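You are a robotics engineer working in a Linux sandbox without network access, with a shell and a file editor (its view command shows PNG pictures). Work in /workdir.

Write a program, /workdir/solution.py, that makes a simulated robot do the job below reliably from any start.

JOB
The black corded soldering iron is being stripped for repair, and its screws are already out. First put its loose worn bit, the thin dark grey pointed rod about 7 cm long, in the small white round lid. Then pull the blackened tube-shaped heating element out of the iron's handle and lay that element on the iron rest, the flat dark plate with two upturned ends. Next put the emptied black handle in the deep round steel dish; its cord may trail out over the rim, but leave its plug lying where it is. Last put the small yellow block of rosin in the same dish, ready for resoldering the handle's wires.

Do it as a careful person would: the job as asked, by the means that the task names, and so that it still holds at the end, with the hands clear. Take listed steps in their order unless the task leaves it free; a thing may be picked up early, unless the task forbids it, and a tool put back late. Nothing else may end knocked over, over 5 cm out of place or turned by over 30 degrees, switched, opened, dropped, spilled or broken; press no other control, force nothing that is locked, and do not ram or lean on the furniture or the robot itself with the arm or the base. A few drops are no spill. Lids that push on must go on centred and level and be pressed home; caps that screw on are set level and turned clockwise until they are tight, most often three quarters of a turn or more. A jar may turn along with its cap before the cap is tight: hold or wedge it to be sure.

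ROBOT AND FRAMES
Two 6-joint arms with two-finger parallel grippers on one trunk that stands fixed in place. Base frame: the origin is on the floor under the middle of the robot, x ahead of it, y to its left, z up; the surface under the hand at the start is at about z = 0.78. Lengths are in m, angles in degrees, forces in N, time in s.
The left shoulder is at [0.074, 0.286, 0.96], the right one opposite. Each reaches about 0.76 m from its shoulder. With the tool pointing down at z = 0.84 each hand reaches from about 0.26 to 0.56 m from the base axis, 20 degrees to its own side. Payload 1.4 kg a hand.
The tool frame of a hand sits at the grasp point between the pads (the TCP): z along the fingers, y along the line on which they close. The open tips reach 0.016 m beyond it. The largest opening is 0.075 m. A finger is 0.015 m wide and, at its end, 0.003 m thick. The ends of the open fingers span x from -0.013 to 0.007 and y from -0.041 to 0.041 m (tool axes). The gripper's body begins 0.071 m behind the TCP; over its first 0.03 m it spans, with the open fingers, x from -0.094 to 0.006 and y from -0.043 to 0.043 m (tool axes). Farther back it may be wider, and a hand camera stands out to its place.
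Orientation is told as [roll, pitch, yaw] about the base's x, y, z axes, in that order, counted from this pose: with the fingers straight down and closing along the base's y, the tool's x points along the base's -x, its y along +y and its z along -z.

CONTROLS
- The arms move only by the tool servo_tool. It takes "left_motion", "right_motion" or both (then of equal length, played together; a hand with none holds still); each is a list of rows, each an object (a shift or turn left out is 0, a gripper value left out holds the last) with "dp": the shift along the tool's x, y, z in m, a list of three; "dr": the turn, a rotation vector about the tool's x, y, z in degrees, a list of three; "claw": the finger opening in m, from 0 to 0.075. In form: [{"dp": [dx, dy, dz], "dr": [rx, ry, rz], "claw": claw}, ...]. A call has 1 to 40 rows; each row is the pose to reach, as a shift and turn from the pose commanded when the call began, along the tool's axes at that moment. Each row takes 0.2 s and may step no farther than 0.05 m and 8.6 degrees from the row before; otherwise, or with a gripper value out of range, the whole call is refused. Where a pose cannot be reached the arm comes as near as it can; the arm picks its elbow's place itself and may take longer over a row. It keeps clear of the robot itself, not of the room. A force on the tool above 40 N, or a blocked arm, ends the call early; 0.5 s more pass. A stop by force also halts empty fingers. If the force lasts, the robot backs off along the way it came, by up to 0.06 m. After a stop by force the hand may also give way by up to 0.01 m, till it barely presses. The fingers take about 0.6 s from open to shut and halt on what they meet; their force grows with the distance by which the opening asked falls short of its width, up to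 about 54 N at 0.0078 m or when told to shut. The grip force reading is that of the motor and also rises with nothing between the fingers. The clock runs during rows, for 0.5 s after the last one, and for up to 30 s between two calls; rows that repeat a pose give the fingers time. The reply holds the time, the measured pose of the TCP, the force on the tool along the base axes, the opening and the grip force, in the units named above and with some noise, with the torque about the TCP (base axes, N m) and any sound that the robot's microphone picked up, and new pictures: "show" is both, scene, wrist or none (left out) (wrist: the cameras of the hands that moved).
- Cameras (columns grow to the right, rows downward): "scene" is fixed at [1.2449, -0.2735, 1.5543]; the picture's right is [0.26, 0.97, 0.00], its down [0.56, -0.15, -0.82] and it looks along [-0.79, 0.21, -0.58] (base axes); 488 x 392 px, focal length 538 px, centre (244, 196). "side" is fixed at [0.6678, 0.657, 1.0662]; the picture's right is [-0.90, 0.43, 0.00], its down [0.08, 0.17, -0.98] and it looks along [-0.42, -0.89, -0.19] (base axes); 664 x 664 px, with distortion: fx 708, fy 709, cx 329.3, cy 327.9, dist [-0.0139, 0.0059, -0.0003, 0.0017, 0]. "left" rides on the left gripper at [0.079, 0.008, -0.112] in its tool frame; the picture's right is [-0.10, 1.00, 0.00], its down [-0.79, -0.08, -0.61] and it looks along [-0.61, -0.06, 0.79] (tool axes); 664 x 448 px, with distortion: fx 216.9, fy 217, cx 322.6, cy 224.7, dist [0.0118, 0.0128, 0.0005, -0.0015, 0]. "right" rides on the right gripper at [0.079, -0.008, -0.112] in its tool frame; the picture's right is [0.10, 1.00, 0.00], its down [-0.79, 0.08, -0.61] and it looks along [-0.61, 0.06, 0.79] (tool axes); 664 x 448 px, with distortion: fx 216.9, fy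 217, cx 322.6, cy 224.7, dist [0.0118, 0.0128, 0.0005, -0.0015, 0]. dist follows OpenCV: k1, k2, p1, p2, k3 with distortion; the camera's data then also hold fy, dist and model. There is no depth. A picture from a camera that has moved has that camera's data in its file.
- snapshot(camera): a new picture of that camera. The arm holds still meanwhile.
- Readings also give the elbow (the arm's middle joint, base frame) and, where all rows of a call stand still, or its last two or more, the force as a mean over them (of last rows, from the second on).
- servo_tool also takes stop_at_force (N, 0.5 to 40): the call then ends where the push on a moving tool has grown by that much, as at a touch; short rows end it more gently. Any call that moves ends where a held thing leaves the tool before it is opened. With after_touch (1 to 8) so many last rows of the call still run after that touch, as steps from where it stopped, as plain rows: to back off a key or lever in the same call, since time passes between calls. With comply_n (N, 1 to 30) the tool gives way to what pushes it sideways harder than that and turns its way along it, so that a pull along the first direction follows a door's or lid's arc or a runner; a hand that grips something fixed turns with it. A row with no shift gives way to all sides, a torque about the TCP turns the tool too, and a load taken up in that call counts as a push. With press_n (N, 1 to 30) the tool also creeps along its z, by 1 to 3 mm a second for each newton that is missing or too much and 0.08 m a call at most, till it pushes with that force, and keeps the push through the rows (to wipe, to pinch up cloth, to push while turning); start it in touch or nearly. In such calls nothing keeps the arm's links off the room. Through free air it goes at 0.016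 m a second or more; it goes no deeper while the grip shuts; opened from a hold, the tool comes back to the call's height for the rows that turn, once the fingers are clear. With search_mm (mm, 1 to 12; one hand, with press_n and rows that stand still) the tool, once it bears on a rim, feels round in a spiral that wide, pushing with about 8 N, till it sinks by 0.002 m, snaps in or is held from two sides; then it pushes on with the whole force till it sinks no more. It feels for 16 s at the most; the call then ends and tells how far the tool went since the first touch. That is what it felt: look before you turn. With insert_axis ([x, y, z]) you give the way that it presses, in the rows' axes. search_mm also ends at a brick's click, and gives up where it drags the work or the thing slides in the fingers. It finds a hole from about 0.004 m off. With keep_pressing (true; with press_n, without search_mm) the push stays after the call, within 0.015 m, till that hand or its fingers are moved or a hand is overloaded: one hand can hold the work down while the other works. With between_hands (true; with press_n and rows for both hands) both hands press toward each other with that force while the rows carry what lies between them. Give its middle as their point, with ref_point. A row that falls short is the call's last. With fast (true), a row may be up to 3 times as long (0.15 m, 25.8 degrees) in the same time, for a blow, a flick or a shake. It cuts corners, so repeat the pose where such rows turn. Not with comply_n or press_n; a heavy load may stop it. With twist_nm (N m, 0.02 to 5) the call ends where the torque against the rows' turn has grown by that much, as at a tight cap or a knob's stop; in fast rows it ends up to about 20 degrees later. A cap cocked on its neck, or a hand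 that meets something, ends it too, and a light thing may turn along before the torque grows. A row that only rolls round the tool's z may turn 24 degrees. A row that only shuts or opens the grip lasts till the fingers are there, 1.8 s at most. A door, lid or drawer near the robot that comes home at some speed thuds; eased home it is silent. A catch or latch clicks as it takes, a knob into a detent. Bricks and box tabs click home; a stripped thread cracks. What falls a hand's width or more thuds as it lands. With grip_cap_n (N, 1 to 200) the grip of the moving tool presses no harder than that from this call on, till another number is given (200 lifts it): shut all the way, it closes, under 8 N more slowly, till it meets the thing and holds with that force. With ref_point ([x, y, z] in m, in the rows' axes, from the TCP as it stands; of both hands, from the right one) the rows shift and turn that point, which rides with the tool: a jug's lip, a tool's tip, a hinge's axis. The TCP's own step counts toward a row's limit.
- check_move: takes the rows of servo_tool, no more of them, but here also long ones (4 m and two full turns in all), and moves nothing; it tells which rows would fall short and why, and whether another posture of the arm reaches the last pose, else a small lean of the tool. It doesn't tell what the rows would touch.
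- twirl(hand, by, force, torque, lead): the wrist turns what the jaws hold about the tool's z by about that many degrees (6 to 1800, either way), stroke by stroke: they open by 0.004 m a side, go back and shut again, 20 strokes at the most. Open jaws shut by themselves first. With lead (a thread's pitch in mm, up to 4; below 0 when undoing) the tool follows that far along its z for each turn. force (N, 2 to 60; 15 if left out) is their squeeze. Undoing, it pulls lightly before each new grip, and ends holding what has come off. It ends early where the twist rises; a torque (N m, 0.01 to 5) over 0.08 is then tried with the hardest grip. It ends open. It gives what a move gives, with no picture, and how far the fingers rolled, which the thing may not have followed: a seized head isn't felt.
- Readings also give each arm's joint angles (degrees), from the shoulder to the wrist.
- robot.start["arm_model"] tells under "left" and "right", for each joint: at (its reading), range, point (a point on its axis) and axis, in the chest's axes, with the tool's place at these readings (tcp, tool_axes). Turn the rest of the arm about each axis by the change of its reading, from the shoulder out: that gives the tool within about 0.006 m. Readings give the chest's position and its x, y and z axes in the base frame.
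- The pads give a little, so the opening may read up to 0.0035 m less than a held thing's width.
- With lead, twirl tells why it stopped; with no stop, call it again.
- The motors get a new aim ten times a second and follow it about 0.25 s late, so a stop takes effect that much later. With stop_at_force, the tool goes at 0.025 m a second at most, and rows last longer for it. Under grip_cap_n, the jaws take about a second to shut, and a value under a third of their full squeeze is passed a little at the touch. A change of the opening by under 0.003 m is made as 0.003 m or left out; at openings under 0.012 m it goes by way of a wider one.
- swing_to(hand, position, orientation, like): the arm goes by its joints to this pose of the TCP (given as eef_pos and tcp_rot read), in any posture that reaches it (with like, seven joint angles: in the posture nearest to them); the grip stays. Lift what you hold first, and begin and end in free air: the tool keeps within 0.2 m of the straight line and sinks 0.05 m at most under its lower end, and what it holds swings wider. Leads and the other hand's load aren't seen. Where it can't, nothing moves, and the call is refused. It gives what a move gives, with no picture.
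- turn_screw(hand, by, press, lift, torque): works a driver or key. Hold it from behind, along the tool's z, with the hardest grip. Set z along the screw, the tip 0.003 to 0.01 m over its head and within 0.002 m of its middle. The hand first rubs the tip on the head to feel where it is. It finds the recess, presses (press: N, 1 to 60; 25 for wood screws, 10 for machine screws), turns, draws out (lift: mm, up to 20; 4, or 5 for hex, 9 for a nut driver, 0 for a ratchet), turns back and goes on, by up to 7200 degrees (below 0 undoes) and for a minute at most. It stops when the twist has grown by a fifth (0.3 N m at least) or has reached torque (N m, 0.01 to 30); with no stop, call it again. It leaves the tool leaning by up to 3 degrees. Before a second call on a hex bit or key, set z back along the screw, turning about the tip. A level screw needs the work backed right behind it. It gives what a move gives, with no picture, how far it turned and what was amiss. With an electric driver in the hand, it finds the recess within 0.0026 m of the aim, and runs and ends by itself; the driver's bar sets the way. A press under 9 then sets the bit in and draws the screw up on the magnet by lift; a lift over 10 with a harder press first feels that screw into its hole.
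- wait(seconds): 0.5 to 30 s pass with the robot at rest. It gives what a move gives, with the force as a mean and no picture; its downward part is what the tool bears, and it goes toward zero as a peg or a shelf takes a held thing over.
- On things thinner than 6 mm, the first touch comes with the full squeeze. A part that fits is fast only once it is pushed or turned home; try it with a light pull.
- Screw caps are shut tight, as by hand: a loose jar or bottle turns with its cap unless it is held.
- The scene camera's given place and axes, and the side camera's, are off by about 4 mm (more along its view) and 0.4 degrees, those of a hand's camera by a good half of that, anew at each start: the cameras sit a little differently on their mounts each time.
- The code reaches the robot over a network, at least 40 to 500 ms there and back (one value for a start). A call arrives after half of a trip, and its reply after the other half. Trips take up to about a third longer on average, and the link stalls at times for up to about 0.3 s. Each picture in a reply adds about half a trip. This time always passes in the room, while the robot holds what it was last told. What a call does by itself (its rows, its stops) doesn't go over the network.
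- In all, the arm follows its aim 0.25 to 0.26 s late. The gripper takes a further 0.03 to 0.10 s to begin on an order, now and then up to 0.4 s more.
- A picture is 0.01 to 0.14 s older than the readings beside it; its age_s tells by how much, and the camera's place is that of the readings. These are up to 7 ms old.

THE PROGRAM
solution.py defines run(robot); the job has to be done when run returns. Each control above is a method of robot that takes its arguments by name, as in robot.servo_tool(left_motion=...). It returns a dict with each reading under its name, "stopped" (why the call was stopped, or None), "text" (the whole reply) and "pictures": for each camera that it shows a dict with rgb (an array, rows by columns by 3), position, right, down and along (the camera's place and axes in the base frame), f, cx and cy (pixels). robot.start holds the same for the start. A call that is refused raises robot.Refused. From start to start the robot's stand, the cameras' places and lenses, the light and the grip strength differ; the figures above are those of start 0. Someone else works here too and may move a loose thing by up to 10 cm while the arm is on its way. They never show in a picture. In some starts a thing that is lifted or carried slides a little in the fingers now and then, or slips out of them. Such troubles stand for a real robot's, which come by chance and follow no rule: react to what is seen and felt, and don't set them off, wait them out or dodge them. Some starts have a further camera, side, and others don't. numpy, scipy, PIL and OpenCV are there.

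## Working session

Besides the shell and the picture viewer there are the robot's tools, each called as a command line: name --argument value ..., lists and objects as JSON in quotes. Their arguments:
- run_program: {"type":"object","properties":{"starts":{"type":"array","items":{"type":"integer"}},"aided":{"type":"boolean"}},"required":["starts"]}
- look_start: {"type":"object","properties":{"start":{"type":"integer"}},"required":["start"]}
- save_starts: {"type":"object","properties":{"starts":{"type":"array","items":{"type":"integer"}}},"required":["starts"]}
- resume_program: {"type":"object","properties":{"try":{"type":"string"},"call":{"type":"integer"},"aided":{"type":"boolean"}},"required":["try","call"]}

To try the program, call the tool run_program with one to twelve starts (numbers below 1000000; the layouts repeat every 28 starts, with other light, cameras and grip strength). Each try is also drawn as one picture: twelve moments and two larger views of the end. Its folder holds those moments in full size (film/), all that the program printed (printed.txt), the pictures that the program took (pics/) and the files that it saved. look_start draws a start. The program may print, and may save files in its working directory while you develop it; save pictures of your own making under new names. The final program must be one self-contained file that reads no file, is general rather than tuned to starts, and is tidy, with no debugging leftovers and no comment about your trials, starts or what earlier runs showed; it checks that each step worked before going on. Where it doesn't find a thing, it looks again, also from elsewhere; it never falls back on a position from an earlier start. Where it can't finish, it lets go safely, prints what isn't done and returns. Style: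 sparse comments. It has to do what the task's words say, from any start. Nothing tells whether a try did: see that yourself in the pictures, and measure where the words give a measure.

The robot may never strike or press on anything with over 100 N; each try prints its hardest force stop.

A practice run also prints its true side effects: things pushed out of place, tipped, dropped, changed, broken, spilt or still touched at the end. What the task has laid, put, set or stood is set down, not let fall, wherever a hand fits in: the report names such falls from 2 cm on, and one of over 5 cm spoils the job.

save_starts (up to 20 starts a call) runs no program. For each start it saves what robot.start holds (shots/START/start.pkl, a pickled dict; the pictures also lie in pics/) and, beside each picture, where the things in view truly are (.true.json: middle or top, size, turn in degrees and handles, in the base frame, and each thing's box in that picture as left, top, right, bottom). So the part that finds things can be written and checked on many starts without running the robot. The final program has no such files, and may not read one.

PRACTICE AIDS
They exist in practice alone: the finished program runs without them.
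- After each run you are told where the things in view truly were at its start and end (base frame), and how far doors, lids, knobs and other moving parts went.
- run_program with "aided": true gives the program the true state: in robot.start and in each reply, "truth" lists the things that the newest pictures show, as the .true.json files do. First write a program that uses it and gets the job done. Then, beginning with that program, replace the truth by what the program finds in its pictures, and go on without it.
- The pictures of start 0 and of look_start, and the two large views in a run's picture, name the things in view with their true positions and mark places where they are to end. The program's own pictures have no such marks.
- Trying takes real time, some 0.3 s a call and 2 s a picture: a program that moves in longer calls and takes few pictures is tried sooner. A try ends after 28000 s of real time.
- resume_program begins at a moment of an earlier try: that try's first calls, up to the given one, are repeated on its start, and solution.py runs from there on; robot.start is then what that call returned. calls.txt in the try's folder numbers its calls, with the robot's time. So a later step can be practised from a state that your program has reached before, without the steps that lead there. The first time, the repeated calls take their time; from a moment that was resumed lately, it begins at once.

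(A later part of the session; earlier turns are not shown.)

```bash
cd /workdir && cat dev/src/c_shapes.py dev/src/d_rig.py
```

```text
# ---------------------------------------------------------------- outlines

def turned_parts(*profiles, axis=0, corners=20):
    """Convex solids of revolution from (place on the axis, radius) pairs in millimetres."""
    angle = np.arange(corners) * 2 * np.pi / corners
    rings = lambda profile: np.concatenate(
        [np.c_[np.full(corners, at), radius * np.cos(angle), radius * np.sin(angle)] for at, radius in profile])
    return [np.roll(rings(profile), axis, 1) / 1000 for profile in profiles]


def round_wall(*profile, pieces=24):
    """Convex pieces of a vessel's wall from (height, radius) pairs in millimetres."""
    ray = lambda k, z, r: about("z", k * 360 / pieces) @ [r / 1000, 0, z / 1000]
    return [np.array([ray(k + j, *point) for j in (0, 1) for point in pair])
            for k in range(pieces) for pair in zip(profile, profile[1:])]


class Shape:
    """Convex parts in a thing's own frame, and how the colour changes on stepping out of it."""

    def __init__(self, name, parts, cue, sure, height=0.0, slope=0.0, symmetry=360, unseen=(), any_edge=0.0, walls=None):
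        self.name, self.parts, self.unseen, self.sure = name, parts, list(unseen), sure
        self.walls = walls or self.parts + self.unseen
        self.cue, self.any_edge = np.array(cue, np.float32), any_edge
        self.height, self.slope, self.symmetry = height, slope, symmetry

    def solids(self, pose):
        return [moved(pose, part) for part in self.parts + self.unseen]

    def contrast(self, step):
        value = step @ self.cue + self.any_edge * np.abs(step.mean(-1))
        return value / (np.abs(value) + 0.15)

    def tone_on_tone(self):
        """The shape as it looks on a smooth ground of its own colour, where any faint edge counts."""
        return Shape(self.name, self.parts, (0, 0, 0), self.sure, unseen=self.unseen, any_edge=1.5)


def outline(project, solids, drawn, spacing):
    """Points on the joint silhouette of convex solids, with their outward normals in the picture."""
    hulls = []
    for solid in solids:
        pixels = project(solid)
        order = cv2.convexHull(pixels.astype(np.float32), returnPoints=False)[:, 0]
        edges = np.roll(pixels[order], -1, 0) - pixels[order]
        lengths = np.linalg.norm(edges, axis=1) + 1e-9
        hulls.append((solid[order], pixels[order], np.c_[edges[:, 1], -edges[:, 0]] / lengths[:, None], lengths))
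    points, normals = [], []
    for k, (corners, _, outward, lengths) in enumerate(hulls[:drawn]):
        ends = np.cumsum(lengths)
        along = np.arange(spacing / 2, ends[-1], spacing)
        i = np.searchsorted(ends, along)
        share = 1 - (ends[i] - along) / lengths[i]
        on_edge = corners[i] + share[:, None] * (np.roll(corners, -1, 0)[i] - corners[i])
        probe = project(on_edge) + outward[i]
        keep = np.ones(len(probe), bool)
        for j, (_, pixels, facing, _) in enumerate(hulls):
            if j != k:
                keep &= (probe @ facing.T - (pixels * facing).sum(1)).max(1) > 0
        points.append(on_edge[keep])
        normals.append(outward[i][keep])
    return np.concatenate(points), np.concatenate(normals)


class Edges:
    """A shape's outline in some views, the share of it that each shows, and the contrast across it."""

    STEP = 0.5
    SPAN = 2

    def __init__(self, shape, pose, views, freedom, relief):
        gains, tables = [np.zeros((0, len(freedom)))], []
        solids = shape.solids(pose)
        found, self.shown = [], {}
        for view in views:
            if min(view.local(solid)[:, 2].min() for solid in solids) < 0.015:
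                continue
            size = np.ptp(view.project(np.concatenate(solids)), axis=0).max()
            points, normals = outline(view.project, solids, len(shape.parts), np.clip(size / 45, 1.5, 5))
            pixels = view.project(points)
            keep = sample(view.clear_for.get(shape.name, view.clear).astype(np.float32), pixels) > 0.99
            if relief:
                keep &= ~relief.hides(points, view.pose[:3, 3])
            keep &= ((pixels > 4) & (pixels < np.array(view.clear.shape[::-1]) - 5)).all(1)
            if keep.any():
                self.shown[view] = keep.mean()
                points, normals, pixels = points[keep], normals[keep], pixels[keep]
                stepped = [points + 0.01 * (t[:3] + np.cross(t[3:], points - pose[:3, 3])) for t in freedom]
                gains.append(np.stack([((view.project(p) - pixels) * normals).sum(1) * 100 for p in stepped], 1))
                found.append((view, pixels, normals))
        self.gain = np.concatenate(gains)
        self.reach = int(np.clip(1.5 * np.abs(self.gain).max(initial=0), 3, 50) / self.STEP)
        offsets = np.arange(-self.reach - self.SPAN, self.reach + self.SPAN + 1) * self.STEP
        for view, pixels, normals in found:
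            colours = sample(view.log_colour, pixels[:, None] + offsets[:, None] * normals[:, None], np.nan)
            tables.append(np.nan_to_num(shape.contrast(colours[:, 2 * self.SPAN:] - colours[:, :-2 * self.SPAN])))
        self.table = np.concatenate(tables) if tables else np.zeros((0, 2 * self.reach + 1))

    def values(self, amounts):
        index = np.clip(amounts @ self.gain.T / self.STEP + self.reach, 1, 2 * self.reach - 1)
        nearest, rows = np.round(index).astype(int), np.arange(len(self.table))
        before, here, after = (self.table[rows, nearest + k] for k in (-1, 0, 1))
        part = index - nearest
        return here + part * (after - before) / 2 + (part ** 2 + 0.25) * (after + before - 2 * here) / 2

    def best(self):
        """The amounts of each freedom, from -1 to 1, that lay the outline on the most contrast."""
        rng = np.random.default_rng(0)
        best, spread = np.zeros(self.gain.shape[1]), 1.0
        for count in (700, 200, 120, 80, 80):
            tries = np.clip(best + spread * np.r_[[0 * best], rng.uniform(-1, 1, (count, len(best)))], -1, 1)
            worth = self.values(tries).sum(1) - 0.2 * (tries ** 2).sum(1)
            best, spread = tries[worth.argmax()], spread * 0.42
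        return best

    def support(self):
        """Mean contrast of the outline, and that of its weakest side."""
        if len(self.table) < 12:
            return 0.0, 0.0
        values = self.table[:, self.reach - 1:self.reach + 2].max(1)
        lean = self.gain[:, :2] / (np.linalg.norm(self.gain[:, :2], axis=1, keepdims=True) + 1e-9)
        sides = [np.maximum(sign * lean[:, k], 0) ** 4 for k in range(lean.shape[1]) for sign in (1, -1)]
        return values.mean(), min((values @ w / w.sum() for w in sides if w.sum() > 1.5), default=0.0)


def on_level(shift, degrees):
    """Freedom to slide and turn on a level support."""
    def freedom(pose):
        along = about("z", heading(pose))
        return [np.r_[along[:, k] * shift, 0, 0, 0] for k in (0, 1)] + [np.r_[0, 0, 0, UP * np.radians(degrees)]] * (degrees > 0)
    return freedom


def in_space(shift, degrees):
    """Freedom to shift any way and to swing the long axis."""
    def freedom(pose):
        return ([np.r_[pose[:3, k] * shift, 0, 0, 0] for k in range(3)]
                + [np.r_[0, 0, 0, pose[:3, k] * np.radians(degrees)] for k in (1, 2)] * (degrees > 0))
    return freedom


def fit(shape, pose, views, freedom, relief=None, scales=(1, 0.4, 0.15)):
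    """Lay a shape's outline on the pictures; gives the pose and a score from 0 to 1."""
    for scale in scales:
        twists = np.array(freedom(pose)) * scale
        edges = Edges(shape, pose, views, twists, relief)
        if len(edges.table) < 12:
            return pose, 0.0
        pose = nudged(pose, edges.best() @ twists)
    mean, weakest = Edges(shape, pose, views, np.array(freedom(pose)) * 0.01, relief).support()
    return pose, (mean + weakest) / 2


def shown(shape, pose, views, relief):
    return Edges(shape, pose, views, np.eye(6)[:1] * 1e-4, relief).shown


def plainness(shape, pose, views, relief):
    """From 0 to 1, the last when a hand's camera has most of the outline in view, near and from above."""
    def worth(view, share):
        sight = view.pose[:3, 3] - pose[:3, 3]
        detail = view.focal[0] * sight[2] / (sight @ sight) / 1000
        return min(share / 0.55, 1) * min(detail / 0.3, 1) * (1 if view.camera in SIDES else 0.8)
    return 1 - np.prod([1 - worth(*seen) ** 2 for seen in shown(shape, pose, views, relief).items()])


def candidates(shape, views, height, near, radius, count):
    """Likely places and headings of a shape at a height, from the edges that the views show from above."""
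    shrink = 2
    field, weight = 0, 0.15
    for view in views:
        pixels, detail = view.plan_view(height, shrink)
        image = blur(cv2.remap(view.log_colour @ shape.cue, pixels, None, cv2.INTER_LINEAR), 0.7)
        slope = cv2.Sobel(image, -1, 1, 0, scale=0.25) * 1j + cv2.Sobel(image, -1, 0, 1, scale=0.25)
        good = cv2.erode(cv2.remap(view.clear, pixels, None, cv2.INTER_NEAREST), disc(2))
        good = good * np.clip(cv2.resize(detail, good.shape[::-1]) - 0.15, 0, 0.6)
        field, weight = field + good * slope / (np.abs(slope) + 0.15), weight + good
    field = field / weight
    width = np.ptp(np.concatenate(shape.parts)[:, 1]) / (MAP_STEP * shrink)
    field = [blur(part.astype(np.float32), np.clip(width / 14, 0.3, 1.3)) for part in (field.real, field.imag)]
    rows, columns = field[0].shape
    pad = 80
    field = [np.pad(part, pad) for part in field]
    from_above = lambda points: points[:, :2] / (MAP_STEP * shrink)
    points, normals = outline(from_above, shape.parts, len(shape.parts), 1.0)
    stride = max(1, len(points) // 60)
    points, normals = from_above(points[::stride]), normals[::stride]
    best, best_yaw = np.full((rows, columns), -1, np.float32), np.zeros((rows, columns))
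    for yaw in np.arange(0, shape.symmetry, 6):
        spin = about("z", yaw)[:2, :2]
        total = np.zeros((rows, columns), np.float32)
        for (i, j), normal in zip(np.round(points @ spin.T).astype(int) + pad, normals @ spin.T):
            for part, share in zip(field, normal):
                cv2.scaleAdd(part[i:i + rows, j:j + columns], share, total, total)
        best_yaw[total > best] = yaw
        best = np.maximum(best, total)
    peaks = np.argwhere(best == cv2.dilate(best, disc(6)))
    places = map_points(peaks * shrink + (shrink - 1) / 2)[:, :2]
    wanted = (np.abs(places - WORK_MIDDLE) < WORK_HALF).all(1) & (np.linalg.norm(places - near[:2], axis=1) < radius)
    order = [k for k in np.argsort(-best[tuple(peaks.T)]) if wanted[k]][:count]
    return [(places[k], best_yaw[tuple(peaks[k])]) for k in order]


WORK_MIDDLE, WORK_HALF = np.array([0.44, 0.05]), np.array([0.28, 0.45])

DARK, YELLOW, WHITE, STEEL = (2.0, -1.0, 0.0), (0.5, -3.0, 2.5), (1.0, -1.0, -1.0), (2.0, -1.0, -1.0)

BIT_PARTS = turned_parts([(-36, 3.5), (26, 3.5), (36, 0.8)], corners=12)
HANDLE_PARTS = turned_parts([(-61, 11), (-20, 12.5), (41, 12.5)], [(41, 12.5), (51.5, 17.5)], [(51.5, 20.3), (62.5, 20.3)])
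ELEMENT_PARTS = turned_parts([(-38.5, 18), (-37, 18)], [(-37, 6.9), (46, 6.9)])
ELEMENT_STUB = turned_parts([(-46.5, 7), (-38.5, 7)])
ELEMENT_SEAT = frame([0.1013, 0, 0])
CORD_STUB = turned_parts([(-77, 3), (-61, 4.5)], corners=8)
BALL = turned_parts([(4.2 * np.cos(a), 4.2 * np.sin(a)) for a in np.radians([5, 45, 90, 135, 175])], axis=2, corners=12)[0]
ROSIN_PARTS = [(box((-0.0133, 0.0133), (-0.0153, 0.0153), (-0.0038, 0.0038))[:, None] + BALL).reshape(-1, 3)]
CORD_DROOP = [np.r_[box((-0.075,), (-0.01, 0.01), (0.003,)), box((-0.13,), (-0.045, 0.045), (-0.02, -0.01))]]
REST_HORNS = [np.r_[box((x - 0.005, x + 0.005), (0, side * 0.016), (0,)),
                    box((x - 0.005, x + 0.005), (side * 0.029, side * 0.032), (0.034,))]
              for x in (-0.058, 0.058) for side in (1, -1)]
TIP_PARTS = [np.array([[x, side * (37.8 + y), z] for x, z, thick in
                       ((5, 16, 2.5), (-5.7, 16, 2.5), (6.5, -16, 7.9), (-31.5, -16, 4)) for y in (0, thick)]) / 1000
             for side in (1, -1)]

BIT = Shape("bit", BIT_PARTS, DARK, 0.55, 0.0035)
IRON = Shape("iron", HANDLE_PARTS + [moved(ELEMENT_SEAT, ELEMENT_PARTS[1])], DARK, 0.48, 0.016, 4, unseen=CORD_STUB)
HANDLE = Shape("handle", HANDLE_PARTS, DARK, 0.43, 0.016, 4, unseen=CORD_STUB, any_edge=0.3,
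               walls=HANDLE_PARTS + CORD_STUB + CORD_DROOP)
ELEMENT = Shape("element", ELEMENT_PARTS, DARK, 0.45, 0.0135, -7.5, unseen=ELEMENT_STUB, any_edge=0.3)
ROSIN = Shape("rosin", ROSIN_PARTS, YELLOW, 0.4, 0.008, symmetry=180)
LID = Shape("lid", turned_parts([(-0.7, 43.3)], axis=2, corners=40), WHITE, 0.46, 0.01, symmetry=1, any_edge=0.3,
            walls=round_wall((-6.5, 38), (0, 42)))
DISH = Shape("dish", turned_parts([(-1, 75.4)], axis=2, corners=48), STEEL, 0.46, 0.042, symmetry=1, any_edge=0.5,
             walls=round_wall((-28, 63), (0, 73), (0, 75)))
REST = Shape("rest", [box((-0.075, 0.075), (-0.035, 0.035), (-0.002, 0))], DARK, 0.48, 0.002, symmetry=180,
             unseen=REST_HORNS, walls=REST_HORNS)
FINGERTIPS = Shape("fingertips", TIP_PARTS, (0.6, 0.4, 0.0), 0.4,
                   unseen=[box((-0.06, 0.012), (side * 0.03, side * 0.07), (-0.014, -0.06)) for side in (1, -1)])


# ---------------------------------------------------------------- the robot

def eased(steps):
    count = int(np.ceil(1.5 * steps + 1e-6))
    t = np.arange(1, count + 1) / count
    return t * t * (3 - 2 * t)


class Hand:
    """An arm's readings, and the error in them that its camera has shown."""

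    def __init__(self, name, start):
        self.name, self.side = name, SIDES[name]
        self.chain = Chain(start["arm_model"][name], start)
        self.read(start)
        self.mount = inverse(self.told) @ View(name, start["pictures"][name]).told
        self.offset, self.rest, self.sightings = np.zeros(6), np.zeros(6), []
        self.aim, self.aim_known = self.told.copy(), True
        self.friction, self.sag = np.radians([0.2, 0.7, 0.45, 0.45, 0.25, 0.25]), np.zeros(6)
        self.holding = self.in_hand = None

    def read(self, reply):
        get = lambda key: reply[f"{self.name}_{key}"]
        self.told = frame(get("eef_pos"), Rotation.from_euler("xyz", get("tcp_rot"), degrees=True).as_matrix() @ DOWN_TOOL)
        self.q = self.chain.solve(self.told, np.radians(get("joint angles"))[Chain.JOINTS])[0][0]
        self.opening = get("grip_width")

    def true_poses(self, q):
        return [nudged(pose, self.rest) for pose in self.chain.forward(q + self.offset)[0]]

    @property
    def pose(self):
        return self.true_poses(self.q)[0]

    @property
    def load(self):
        return self.pose @ self.in_hand

    @property
    def empty(self):
        return self.opening < 0.0025

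    @property
    def lag(self):
        return self.chain.solve(self.aim, self.q)[0][0] - self.q

    def joints_for(self, poses, seed=None):
        """Joint readings at which the tool truly is at these poses, and the room left to the limits."""
        poses = np.array(poses).reshape(-1, 4, 4)
        poses[:, :3, 3] -= self.rest[:3]
        poses[:, :3, :3] = turn(-self.rest[3:]) @ poses[:, :3, :3]
        q, met = self.chain.solve(poses, seed)
        return q - self.offset, np.where(met, self.chain.margin(q - self.offset), -90)

    def way_through(self, poses, seed):
        q, room = self.joints_for(poses, seed)
        if room.min() < min(0, self.chain.margin(self.q)) - 3:
            raise Setback(f"the {self.name} arm cannot reach its goal")
        return q

    def learn(self, view):
        """Take the error of the readings from a located picture: joint offsets, and what they leave over."""
        (told,), (jacobian,), _, _ = self.chain.forward(view.joints)
        true, weight = view.pose @ inverse(self.mount), np.array([1, 1, 1, 0.2, 0.2, 0.2])
        self.sightings.append((jacobian * weight[:, None], twist_between(told, true) * weight))
        gains, errors = (np.concatenate(column) for column in zip(*self.sightings))
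        self.offset = np.linalg.solve(gains.T @ gains + 0.002 * np.eye(6), gains.T @ errors)
        self.rest = twist_between(self.chain.forward(view.joints + self.offset)[0][0], true)

    def aims_for(self, path, keep_load):
        """Joint commands that lead the readings along a path in spite of the joints' friction."""
        lead = self.lag - self.sag
        band = 0.6 * self.friction if keep_load else self.friction
        low, high = (np.minimum(-band, lead), np.maximum(band, lead)) if keep_load else (-band, band)
        aims = [self.q + self.lag]
        for before, q in zip(np.r_[[self.q], path], path):
            lead = np.clip(lead + 3 * (q - before), low, high)
            aims.append(q + lead + self.sag)
        return np.array(aims), lead

    def learn_friction(self, lead):
        """Set the friction and sag by how far the arm trails at the end of a free move."""
        if not self.aim_known:
            self.aim, self.aim_known = self.chain.forward(self.q + self.sag + lead)[0][0], True
        error = np.clip(self.lag - self.sag - lead, -0.012, 0.012)
        self.friction = np.clip(self.friction + 0.2 * error * lead / self.friction, 0.001, 0.04)
        self.sag += 0.3 * error

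    def paced(self, q, stride):
        """Poses along a path of joint angles, cut anew into rows that ease in and out."""
        poses = self.chain.forward(q)[0]
        sizes = np.c_[np.array([apart(a, b) for a, b in zip(poses, poses[1:])]) / [stride, 5.0],
                      np.abs(np.diff(q[:, :3], axis=0)) / (2 * stride + 0.01)]
        done = np.r_[0, np.cumsum(sizes.max(1) + 1e-6)]
        return self.chain.forward(np.stack([np.interp(eased(done[-1]) * done[-1], done, joint) for joint in q.T], 1))[0]

    def cloud(self):
        """Points of the gripper and of what it holds, in the tool's frame."""
        own = hand_cloud(round(self.opening, 3))
        return np.r_[own, moved(self.in_hand, thing_cloud(self.holding))] if self.holding else own

    def solids(self, with_camera):
        """Convex pieces of the gripper and the arm where they are now."""
        parts = [moved(self.pose, part) for part in hand_parts(self.opening) + CAMERA_PARTS * with_camera]
        _, _, points, axes = self.chain.forward(self.q + self.offset)
        joints = [points[0, 0] - 0.04 * UP, *points[0, 1:4], points[0, 5]]
        ball = box((-1, 1), (-1, 1), (-1, 1)) * 0.036
        parts += [np.r_[a + ball, b + ball] for a, b in zip(joints, joints[1:])]
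        outward = axes[0, 4] * np.sign(axes[0, 4] @ (points[0, 4] - points[0, 5]))
        return parts + [np.r_[points[0, 4] + 0.8 * ball, points[0, 4] + 0.04 * outward + 0.8 * ball]]


class Rig:
    """Moves the hands by their true poses and takes located pictures."""

    def __init__(self, robot):
        self.robot = robot
        self.hands = {name: Hand(name, robot.start) for name in SIDES}
        self.fixed, self.keyframes, self.heard = {}, [], ""

    def other(self, hand):
        return next(h for h in self.hands.values() if h is not hand)

    def servo(self, paths, claw=None, show="none"):
        """Command poses, a path for each hand."""
        rows = {f"{hand.name}_motion": [
            {"dp": step[:3, 3].tolist(), "dr": np.degrees(turn_of(step[:3, :3])).tolist(),
             **({} if claw is None else {"claw": float(claw)})} for step in inverse(hand.aim) @ path]
            for hand, path in paths.items()}
        reply = self.robot.servo_tool(**rows, show=show)
        self.heard += reply.get("heard") or ""
        for hand in self.hands.values():
            hand.read(reply)
        for hand, path in paths.items():
            hand.aim = path[-1]
            if reply["stopped"]:
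                hand.aim, hand.aim_known = hand.told.copy(), False
        for hand in self.hands.values():
            if hand.holding and hand.empty:
                raise Setback(f"the {hand.holding.name} slipped out of the {hand.name} hand")
        if reply["stopped"]:
            raise Setback(f"a move was stopped: {reply['stopped']}")
        return reply

    def play(self, joints, stride, keep_load=False, claw=None):
        """Run through joint readings, a path for each hand; gives the lead that each command ends with."""
        aims = {hand: hand.aims_for(q, keep_load) for hand, q in joints.items()}
        paths = {hand: hand.paced(q, stride) for hand, (q, _) in aims.items()}
        count = max(map(len, paths.values()))
        for first in range(0, count, 40):
            index = np.arange(first, min(first + 40, count))
            self.servo({hand: path[np.minimum(index, len(path) - 1)] for hand, path in paths.items()}, claw)
        return {hand: lead for hand, (_, lead) in aims.items()}

    def sweep(self, joints, stride=0.03, claw=None):
        """A move through free air."""
        for hand, lead in self.play(joints, stride, claw=claw).items():
            hand.learn_friction(lead)

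    def slide(self, hand, goal, stride=0.01, keep_load=False):
        start = hand.pose
        line = [nudged(start, share * twist_between(start, goal)) for share in np.arange(1, 9) / 8]
        self.play({hand: hand.way_through(line, hand.q)}, stride, keep_load)

    def close_in(self, hand, goal, exactly=False):
        """Line up over a goal, then go straight to it; false if the hand is held up well over it."""
        above = shifted(goal, max(hand.pose[2, 3] - goal[2, 3], 0) * UP)
        for pose in (above, goal):
            if differ(hand.pose, pose, 0.004, 4):
                self.slide(hand, pose)
        for _ in range(2):
            if hand.pose[2, 3] > goal[2, 3] + 0.009:
                return False
            if exactly and differ(hand.pose, goal, 0.0014, 1.2):
                self.slide(hand, goal, keep_load=True)
        return True

    def travel(self, hand, goal, relief, claw=None):
        """Go to a pose, rising only as far as the things on the way ask for."""
        start, shares = hand.pose, np.linspace(0, 1, 41)[:, None]
        end = hand.way_through(goal, None)
        even = hand.q + shares * (end - hand.q)
        poses = np.array(hand.true_poses(even))
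        poses[:, :3, 3] = start[:3, 3] + shares * (goal[:3, 3] - start[:3, 3])
        lifts = relief.sunk(moved(poses, hand.cloud())) + 0.014
        lifts = uniform_filter1d(maximum_filter1d(np.maximum(lifts, 0) * differ(start, goal, 0.015, 6), 7), 5)
        way = hand.way_through(shifted(poses, lifts[:, None] * UP), even)
        self.sweep({hand: np.r_[way, end]}, 0.022 if hand.holding else 0.03, claw)

    def grip(self, hand, opening):
        """Move the fingers, with the arm's command eased back to where the arm is."""
        lag = hand.sag + np.clip(hand.lag - hand.sag, -0.4 * hand.friction, 0.4 * hand.friction)
        if np.abs(hand.lag - lag).max() > 0.012:
            self.servo({hand: hand.paced(np.array([hand.q + hand.lag, hand.q + lag]), 0.015)})
        self.servo({hand: hand.chain.forward([hand.q + lag] * 3)[0]}, opening)

    def view_of(self, camera, picture):
        view = View(camera, picture)
        if camera in self.hands:
            view.pose, view.joints = self.hands[camera].pose @ self.hands[camera].mount, self.hands[camera].q
        elif camera in self.fixed:
            view.pose = self.fixed[camera].pose.copy()
        view.clear = 1 - view.cover([s for h in self.hands.values() for s in h.solids(h.name != camera)], 5)
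        loaded = [hand for hand in self.hands.values() if hand.holding]
        view.clear_for = {hand.holding.name: view.clear for hand in loaded}
        view.clear = view.clear & (1 - view.cover([s for h in loaded for s in h.holding.solids(h.load)], 4))
        return view

    def wrist_views(self, hands):
        pictures = self.servo({hand: np.array([hand.aim] * 2) for hand in hands}, show="wrist")["pictures"]
        return [self.view_of(hand.name, pictures[hand.name]) for hand in hands]

    def fixed_views(self):
        return [self.view_of(camera, self.robot.snapshot(camera=camera)["pictures"][camera]) for camera in self.fixed]

    def locate(self, view):
        """Place a hand camera's picture on the bench's grain, where enough of that shows."""
        expected = view.pose.copy()
        weights = np.diag([100.0] * 3 + [30.0] * 3)
        prior = lambda _: (weights @ twist_between(expected, view.pose), weights)
        for reach in (20, 5):
            view.rectify()
            links = link_up(view, best_partners(view, self.keyframes, 3), reach)
            adjust([view], links, prior)
        if not links or differ(expected, view.pose, 0.03, 8):
            view.pose = expected
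            return view
        view.located = True
        view.rectify()
        self.hands[view.camera].learn(view)
        known = np.max([k.seen * k.detail for k in self.keyframes], 0)
        if sum(link.count for link in links) > 150 and (view.seen * view.detail > 1.6 * known + 0.1).sum() > 150:
            self.keyframes.append(view)
        return view

    def survey_prior(self, views):
        misfit, jacobian = np.zeros((len(views), 6)), np.zeros((6 * len(views),) * 2)
        for k, view in enumerate(views):
            gain = np.eye(6)
            if view.camera in self.hands:
                hand = self.hands[view.camera]
                tool = view.pose @ inverse(hand.mount)
                error = twist_between(hand.chain.forward(view.joints)[0][0], tool)
                gain[:3, 3:] = -skew(tool[:3, 3] - view.pose[:3, 3])
                weights = np.diag([1 / 0.005] * 3 + [1 / 0.08] * 3)
            else:
                error = twist_between(view.told, view.pose)
                weights = np.eye(6) / 0.005
                weights[:3, :3] = np.diag([1 / 0.003, 1 / 0.003, 1 / 0.007]) @ view.told[:3, :3].T
            misfit[k] = weights @ error
            jacobian[6 * k:6 * k + 6, 6 * k:6 * k + 6] = weights @ gain
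        return misfit.ravel(), jacobian

    def map_bench(self, views):
        """Set the cameras' mounts by the open fingertips, then locate all the views together."""
        for hand in self.hands.values():
            own = [View(hand.name, view.picture) for view in views if view.camera == hand.name]
            for view in own:
                view.pose = hand.mount
            tips, score = fit(FINGERTIPS, frame(), own, in_space(0.006, 0), scales=(1, 0.6, 0.3, 0.1))
            if score > FINGERTIPS.sure:
                hand.mount = inverse(tips) @ hand.mount
        for reach in (55, 16, 4):
            for view in views:
                view.rectify()
            pairs = {frozenset((v, o)): (v, o) for v in views for o in best_partners(v, views, 3)}
            links = [link for a, b in pairs.values() for link in link_up(a, [b], reach)]
            adjust(views, links, self.survey_prior)
        for view in views:
            view.rectify()
            view.located = any(view in (link.a, link.b) for link in links)
            if view.camera not in self.hands:
                self.fixed[view.camera] = view
            elif view.located:
                self.hands[view.camera].learn(view)
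        self.keyframes = [view for view in views if view.located]
```

```bash
cd /workdir && cat dev/src/e_plan.py dev/src/f_scene.py
```

```text
# ---------------------------------------------------------------- room to move

STEEPEST_LEAN = 43


def skin(parts, spacing):
    """Evenly spread points on the faces of convex parts, their outermost corners among them."""
    points = []
    for part in parts:
        for corners in part[ConvexHull(part, qhull_options="QJ").simplices]:
            count = int(np.linalg.norm(np.ptp(corners, axis=0)) / spacing * 1.5) + 1
            u, v = np.triu_indices(count + 1)
            points.append(np.c_[u, v - u, count - v] @ corners / count)
    points = np.concatenate(points)
    points = points[np.argsort(-np.linalg.norm(points - points.mean(0), axis=1))]
    return points[np.unique(np.round(points / spacing).astype(int), axis=0, return_index=True)[1]]


@functools.cache
def hand_cloud(opening):
    parts = hand_parts(opening)
    tips = np.concatenate([part[part[:, 2] > 0] for part in parts])
    return np.concatenate([tips, skin(parts[:2], 0.008), skin(parts[2:5] + CAMERA_PARTS[1:], 0.02)])


@functools.cache
def thing_cloud(shape):
    return skin(shape.parts + shape.unseen, 0.007)


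@functools.cache
def wall_cloud(shape):
    return skin(shape.walls, 0.0013)


class Relief:
    """Heights of what stands on the bench, grown by several margins."""

    ORIGIN, STEP, SIZE = np.array([0.0, -0.6]), 0.002, (480, 660)
    MARGINS = {1: 6.0, 3: 1.5, 6: 0.4, 10: 0.1}

    def __init__(self, clouds):
        heights = np.zeros(self.SIZE, np.float32)
        heights[:int(PLATFORM_FRONT / self.STEP) + 1] = PLATFORM_TOP
        for cloud in clouds:
            np.maximum.at(heights, self.cells(cloud), cloud[:, 2])
        self.grown = {cells: cv2.dilate(heights, disc(cells)) for cells in (0, *self.MARGINS)}

    def cells(self, points):
        index = np.round((points[..., :2] - self.ORIGIN) / self.STEP).astype(int)
        return tuple(np.moveaxis(np.clip(index, 0, np.array(self.SIZE) - 1), -1, 0))

    def depth(self, points, margin):
        """How far each set of points lies under the grown heights."""
        return (self.grown[margin][self.cells(points)] - points[..., 2]).max(-1)

    def sunk(self, points):
        """How far each set of points has to rise to be over the bench and well clear of the things on it."""
        return np.maximum(self.depth(points, 6), BENCH - points[..., 2].min(-1))

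    def buries(self, points):
        return (self.depth(points[:, None], 1) > 0).mean() > 0.5

    def hides(self, points, eye):
        ways = (eye - points) / np.linalg.norm(eye - points, axis=1, keepdims=True)
        return self.depth(points[:, None] + ways[:, None] * np.arange(0.004, 0.1, 0.003)[:, None], 0) > 0

    def cost(self, points):
        return sum(weight * np.log1p(np.maximum(self.depth(points, margin) / 0.004 + 0.15 * margin, 0))
                   for margin, weight in self.MARGINS.items())

    def crowding(self, points):
        """The cost that the points would have down on the bench."""
        return self.cost(points * [1, 1, 0] + BENCH * UP)


def reach_cost(hand, poses):
    """Penalty for tool poses near the ends of the arm's joints, there and a little higher."""
    q, room = hand.joints_for(poses)
    room = np.minimum(room, hand.joints_for(shifted(poses, 0.05 * UP), q)[1])
    return np.maximum(20 - room, 0) ** 2 / 100 + 20 * (room < 3)


def posture_cost(hand, poses, opening, relief):
    """Penalty for tool poses that are hard to reach, close to other things, or far from upright."""
    points = moved(poses, hand_cloud(round(opening, 3)))
    bulk = points[:, hand_cloud(round(opening, 3))[:, 2] < -0.03, 2].min(1)
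    sideways = np.abs(poses[:, 2, 1])
    return (reach_cost(hand, poses) + relief.cost(points) + np.maximum(BENCH + 0.03 - bulk, 0) * 300 + 12 * sideways ** 2)


def laying(shape, targets, in_hand):
    """Tool poses that lay a held thing at the targets, tilted back where the camera would meet the bench."""
    tools = targets @ inverse(in_hand)
    excess = np.maximum(np.arcsin(-tools[:, 2, 0]) - np.radians(STEEPEST_LEAN), 0)
    tools[:, :3, :3] = turn(tools[:, :3, 1] * excess[:, None]) @ tools[:, :3, :3]
    loads, corners = tools @ in_hand, np.concatenate(shape.parts)[::3]
    shift = targets[:, :3, 3] - loads[:, :3, 3]
    shift[:, 2] = moved(targets, corners)[..., 2].min(1) - moved(loads, corners)[..., 2].min(1)
    return shifted(tools, shift), np.degrees(excess)


def off_floor(poses, floor, opening):
    """The tool poses, raised where need be so that the fingertips stay over the floor."""
    corners = np.concatenate([TIP_CORNERS + [0, side * (opening / 2 + 0.0025), 0] for side in (1, -1)])
    lowest = moved(poses, corners)[..., 2].min(-1)
    return shifted(poses, np.maximum(floor - lowest, 0)[..., None] * UP)


class Grip:
    """Where a thing may be taken: places on its x axis, and turns about its z with the width met."""

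    def __init__(self, places, widths, depth, leans, slack):
        self.places, self.widths, self.depth, self.leans, self.slack = places, widths, depth, leans, slack

    def choices(self):
        """Tool poses in the thing's frame, their widths and how much each is disliked."""
        poses, widths, costs = [], [], []
        for (rank, place), (yaw, width), lean in itertools.product(enumerate(self.places), self.widths.items(), self.leans):
            poses.append(tool_pose([place, 0, 0], yaw, lean) @ frame([0, 0, -self.depth]))
            widths.append(width)
            costs.append(0.3 * rank + ((lean - self.leans[0]) / 25) ** 2)
        return np.array(poses), np.array(widths), np.array(costs)


GRIPS = {
    BIT: Grip([-0.003], {0: 0.007, 180: 0.007}, 0.013, [10, 18, 2, 28, 38], 0.022),
    IRON: Grip([-0.012, -0.024, 0.0], {0: 0.024}, 0.004, [25, 15, 35, 5], 0.024),
    HANDLE: Grip([0.0, -0.015, 0.015], {0: 0.024, 180: 0.024}, 0.004, [25, 15, 35, 5, 45], 0.024),
    ELEMENT: Grip([0.012, 0.0], {180: 0.013, 0: 0.013}, 0.008, [25, 15, 35, 5, 45], 0.024),
    ROSIN: Grip([0.0], {0: 0.039, 90: 0.035, 180: 0.039, 270: 0.035}, 0.0125, [20, 14, 26, 5, 35], 0.018),
}


# ---------------------------------------------------------------- where things are

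HOME = {BIT: LID, ELEMENT: REST, HANDLE: DISH, ROSIN: DISH}
FLOORS = {LID: 0.0035, REST: 0.002, DISH: 0.014, None: 0.0}
STANCES = {(HANDLE, DISH): (0.025, -5.5)}


def lying(shape, vessel, xy, yaw):
    """The pose in which a thing rests in a vessel, or on the bench."""
    height, slope = STANCES.get((shape, vessel), (shape.height, shape.slope))
    return frame([xy[0], xy[1], BENCH + FLOORS[vessel] + height], about("z", yaw) @ about("y", -slope))


def within(vessel, pose, points):
    size = np.abs(np.concatenate(vessel.parts)).max(0)[:2]
    local = moved(inverse(pose), np.atleast_2d(points))[:, :2] / size
    return np.linalg.norm(local, ord=2 if vessel.symmetry == 1 else np.inf, axis=1).max() < 1


class Scene:
    """The poses of the things that are not in a hand, kept up to date from the pictures."""

    def __init__(self):
        self.poses, self.support, self.unsure = {}, {}, set()
        self.first_views, self.first_poses = [], np.zeros((0, 4, 4))

    def take_in(self, views):
        for shape in (DISH, LID, REST, IRON, ROSIN, BIT):
            self.search(shape, views)
        self.first_views, self.first_poses = views, np.reshape(list(self.poses.values()), (-1, 4, 4))

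    def sure(self, shape):
        return shape in self.poses and shape not in self.unsure

    def relief(self, without=None, also=()):
        return Relief([moved(pose, wall_cloud(s)) for s, pose in self.poses.items() if s is not without] + list(also))

    def vessel_at(self, xy):
        return next((v for v in FLOORS if v in self.poses and within(v, self.poses[v], [*xy[:2], BENCH])), None)

    def floor_at(self, pose):
        return BENCH + FLOORS[self.vessel_at(pose[:3, 3])]

    def resting(self, shape, xy, yaw):
        return lying(shape, None if shape in FLOORS else self.vessel_at(xy), xy, yaw)

    def expect(self, shape, pose):
        """Note where a thing that has left a hand should have come to rest."""
        self.poses[shape], self.support[shape] = self.resting(shape, pose[:2, 3], heading(pose)), []
        self.unsure.add(shape)

    def at_home(self, shape):
        vessel, pose = HOME[shape], self.poses[shape]
        low = pose[2, 3] < lying(shape, vessel, pose[:2, 3], 0)[2, 3] + 0.008
        return low and within(vessel, self.poses[vessel], moved(pose, np.concatenate(shape.parts)))

    def match(self, shape, pose, *how, **options):
        dark_on_dark = shape in (BIT, ELEMENT) and self.vessel_at(pose[:3, 3]) is REST
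        return fit(shape.tone_on_tone if dark_on_dark else shape, pose, *how, **options)

    def look_alike(self, shape, pose, score):
        """Whether a find away from the job's things looked much the same in the first views."""
        if shape not in self.poses or flat_gap(self.first_poses, pose).min(initial=1) < 0.12:
            return False
        return fit(shape, pose, self.first_views, on_level(0.003, 3), scales=(1,))[1] > score - 0.15

    def best_find(self, shape, views, relief, near, radius):
        """The likeliest pose within a radius; its score counts for less where it does not show plainly."""
        spots = candidates(shape, views, shape.height, near, radius, 8)
        if HOME.get(shape) is DISH and DISH in self.poses:
            height = lying(shape, DISH, near, 0)[2, 3] - BENCH
            spots += candidates(shape, views, height, self.poses[DISH][:3, 3], 0.06, 3)
        if shape in (BIT, ELEMENT) and REST in self.poses:
            rest = self.poses[REST]
            spots += [(moved(rest, [x, y, 0]), heading(rest) + yaw)
                      for x in (-0.008, 0.008) for y in (-0.014, 0, 0.014) for yaw in (0, 180)]

        def rate(xy, yaw):
            pose, score = self.match(shape, self.resting(shape, xy, yaw), views, on_level(0.008, 8 * (shape.symmetry > 1)), relief)
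            if score < 0.25 or relief.buries(moved(pose, thing_cloud(shape))) or self.look_alike(shape, pose, score):
                return pose, 0.0
            return pose, score * plainness(shape, pose, views, relief)

        pose, score = max((rate(*spot) for spot in spots), key=SCORE, default=(None, 0.0))
        if score and shape.slope:
            return max((pose, score), rate(pose[:2, 3], heading(pose) + 180), key=SCORE)
        return pose, score

    def search(self, shape, views):
        pose, score = self.best_find(shape, views, self.relief(shape), WORK_MIDDLE, 1.0)
        if score > shape.sure:
            self.note(shape, pose, views)

    def track(self, shape, views):
        """Follow a thing from its last pose; a poor view counts only where it shows it elsewhere."""
        before, relief = self.poses[shape], self.relief(shape)
        plain = plainness(shape, before, views, relief)
        if plain < 0.5:
            return
        freedom = on_level(0.006, 5 * (shape.symmetry > 1))
        pose, score = self.match(shape, before, views, freedom, relief)
        if differ(before, pose, 0.004, 4):
            pose, score = self.match(shape, pose, views, freedom, relief)
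        stayed = not differ(before, pose, 0.006, 8)
        score *= 1 if stayed else plain
        if score < shape.sure:
            found, worth = self.best_find(shape, views, relief, before[:3, 3], 0.15)
            if worth > max(shape.sure, score + 0.08):
                self.note(shape, found, views)
            elif plain > 0.7 and stayed and score > shape.sure - 0.08:
                self.unsure.discard(shape)
            elif plain > 0.7:
                self.unsure.add(shape)
        elif plain > 0.7 or not stayed:
            if not differ(before, pose, 0.003, 3):
                views = [view for view in self.support[shape] if view.located][-3:] + views
                pose, _ = self.match(shape, pose, views, freedom, relief, scales=(0.4, 0.15))
            self.note(shape, pose, views)

    def note(self, shape, pose, views):
        self.poses[shape], self.support[shape] = pose, list(views)
        self.unsure.discard(shape)

    def homes(self, shape):
        """Poses in which a thing would lie in its place, and how much each is disliked."""
        vessel = HOME[shape]
        centre = self.poses[vessel][:3, 3]
        if shape is ROSIN:
            poses = np.array([lying(shape, vessel, centre + about("z", way) @ [radius, 0, 0], way + yaw)
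                              for way in range(0, 360, 6) for radius in (0.028, 0.032, 0.036, 0.04)
                              for yaw in (0, 90, 180, 270)])
            costs = self.relief(shape).cost(moved(poses, thing_cloud(shape)))
            best = np.argsort(costs)[:120]
            return poses[best], costs[best] - costs.min()
        if shape is HANDLE:
            # The cord's spring swings the handle round unless it leaves the dish towards the robot.
            yaws = np.arange(-15, 76, 15)
            poses = [lying(shape, vessel, centre, yaw) @ frame([-0.005, -0.006, 0]) for yaw in yaws]
            return rolled(poses, ((yaws - 28) / 30) ** 2)
        yaws = np.arange(0, 360, 15) if shape is BIT else heading(self.poses[vessel]) + np.array([0, 180])
        return rolled([lying(shape, vessel, centre, yaw) for yaw in yaws], np.zeros(len(yaws)))

    def free_spots(self, shape, load):
        """Poses on the open bench between the job's things, and how much each is disliked."""
        spots = [a + share * (b - a) for a, b in itertools.combinations(self.first_poses[:, :2, 3], 2)
                 for share in (0.1, 0.3, 0.5, 0.7, 0.9)]
        poses = np.array([lying(shape, None, spot, heading(load) + yaw) for spot in spots
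                          for yaw in (0, -30, 30, -60, 60) if not self.vessel_at(spot)])
        costs = 2 * self.relief().crowding(moved(poses, thing_cloud(shape))) + 8 * flat_gap(poses, load)
        best = np.argsort(costs)[:30]
        return (poses[best], costs[best]) if shape is ROSIN else rolled(poses[best], costs[best])


def rolled(poses, costs):
    """Each pose of a round thing, also rolled about its own axis."""
    rolls = [frame(rotation=about("x", roll)) for roll in (0, -12, 12, -24, 24)]
    return np.array([pose @ roll for pose in poses for roll in rolls]), np.repeat(costs, len(rolls))
```

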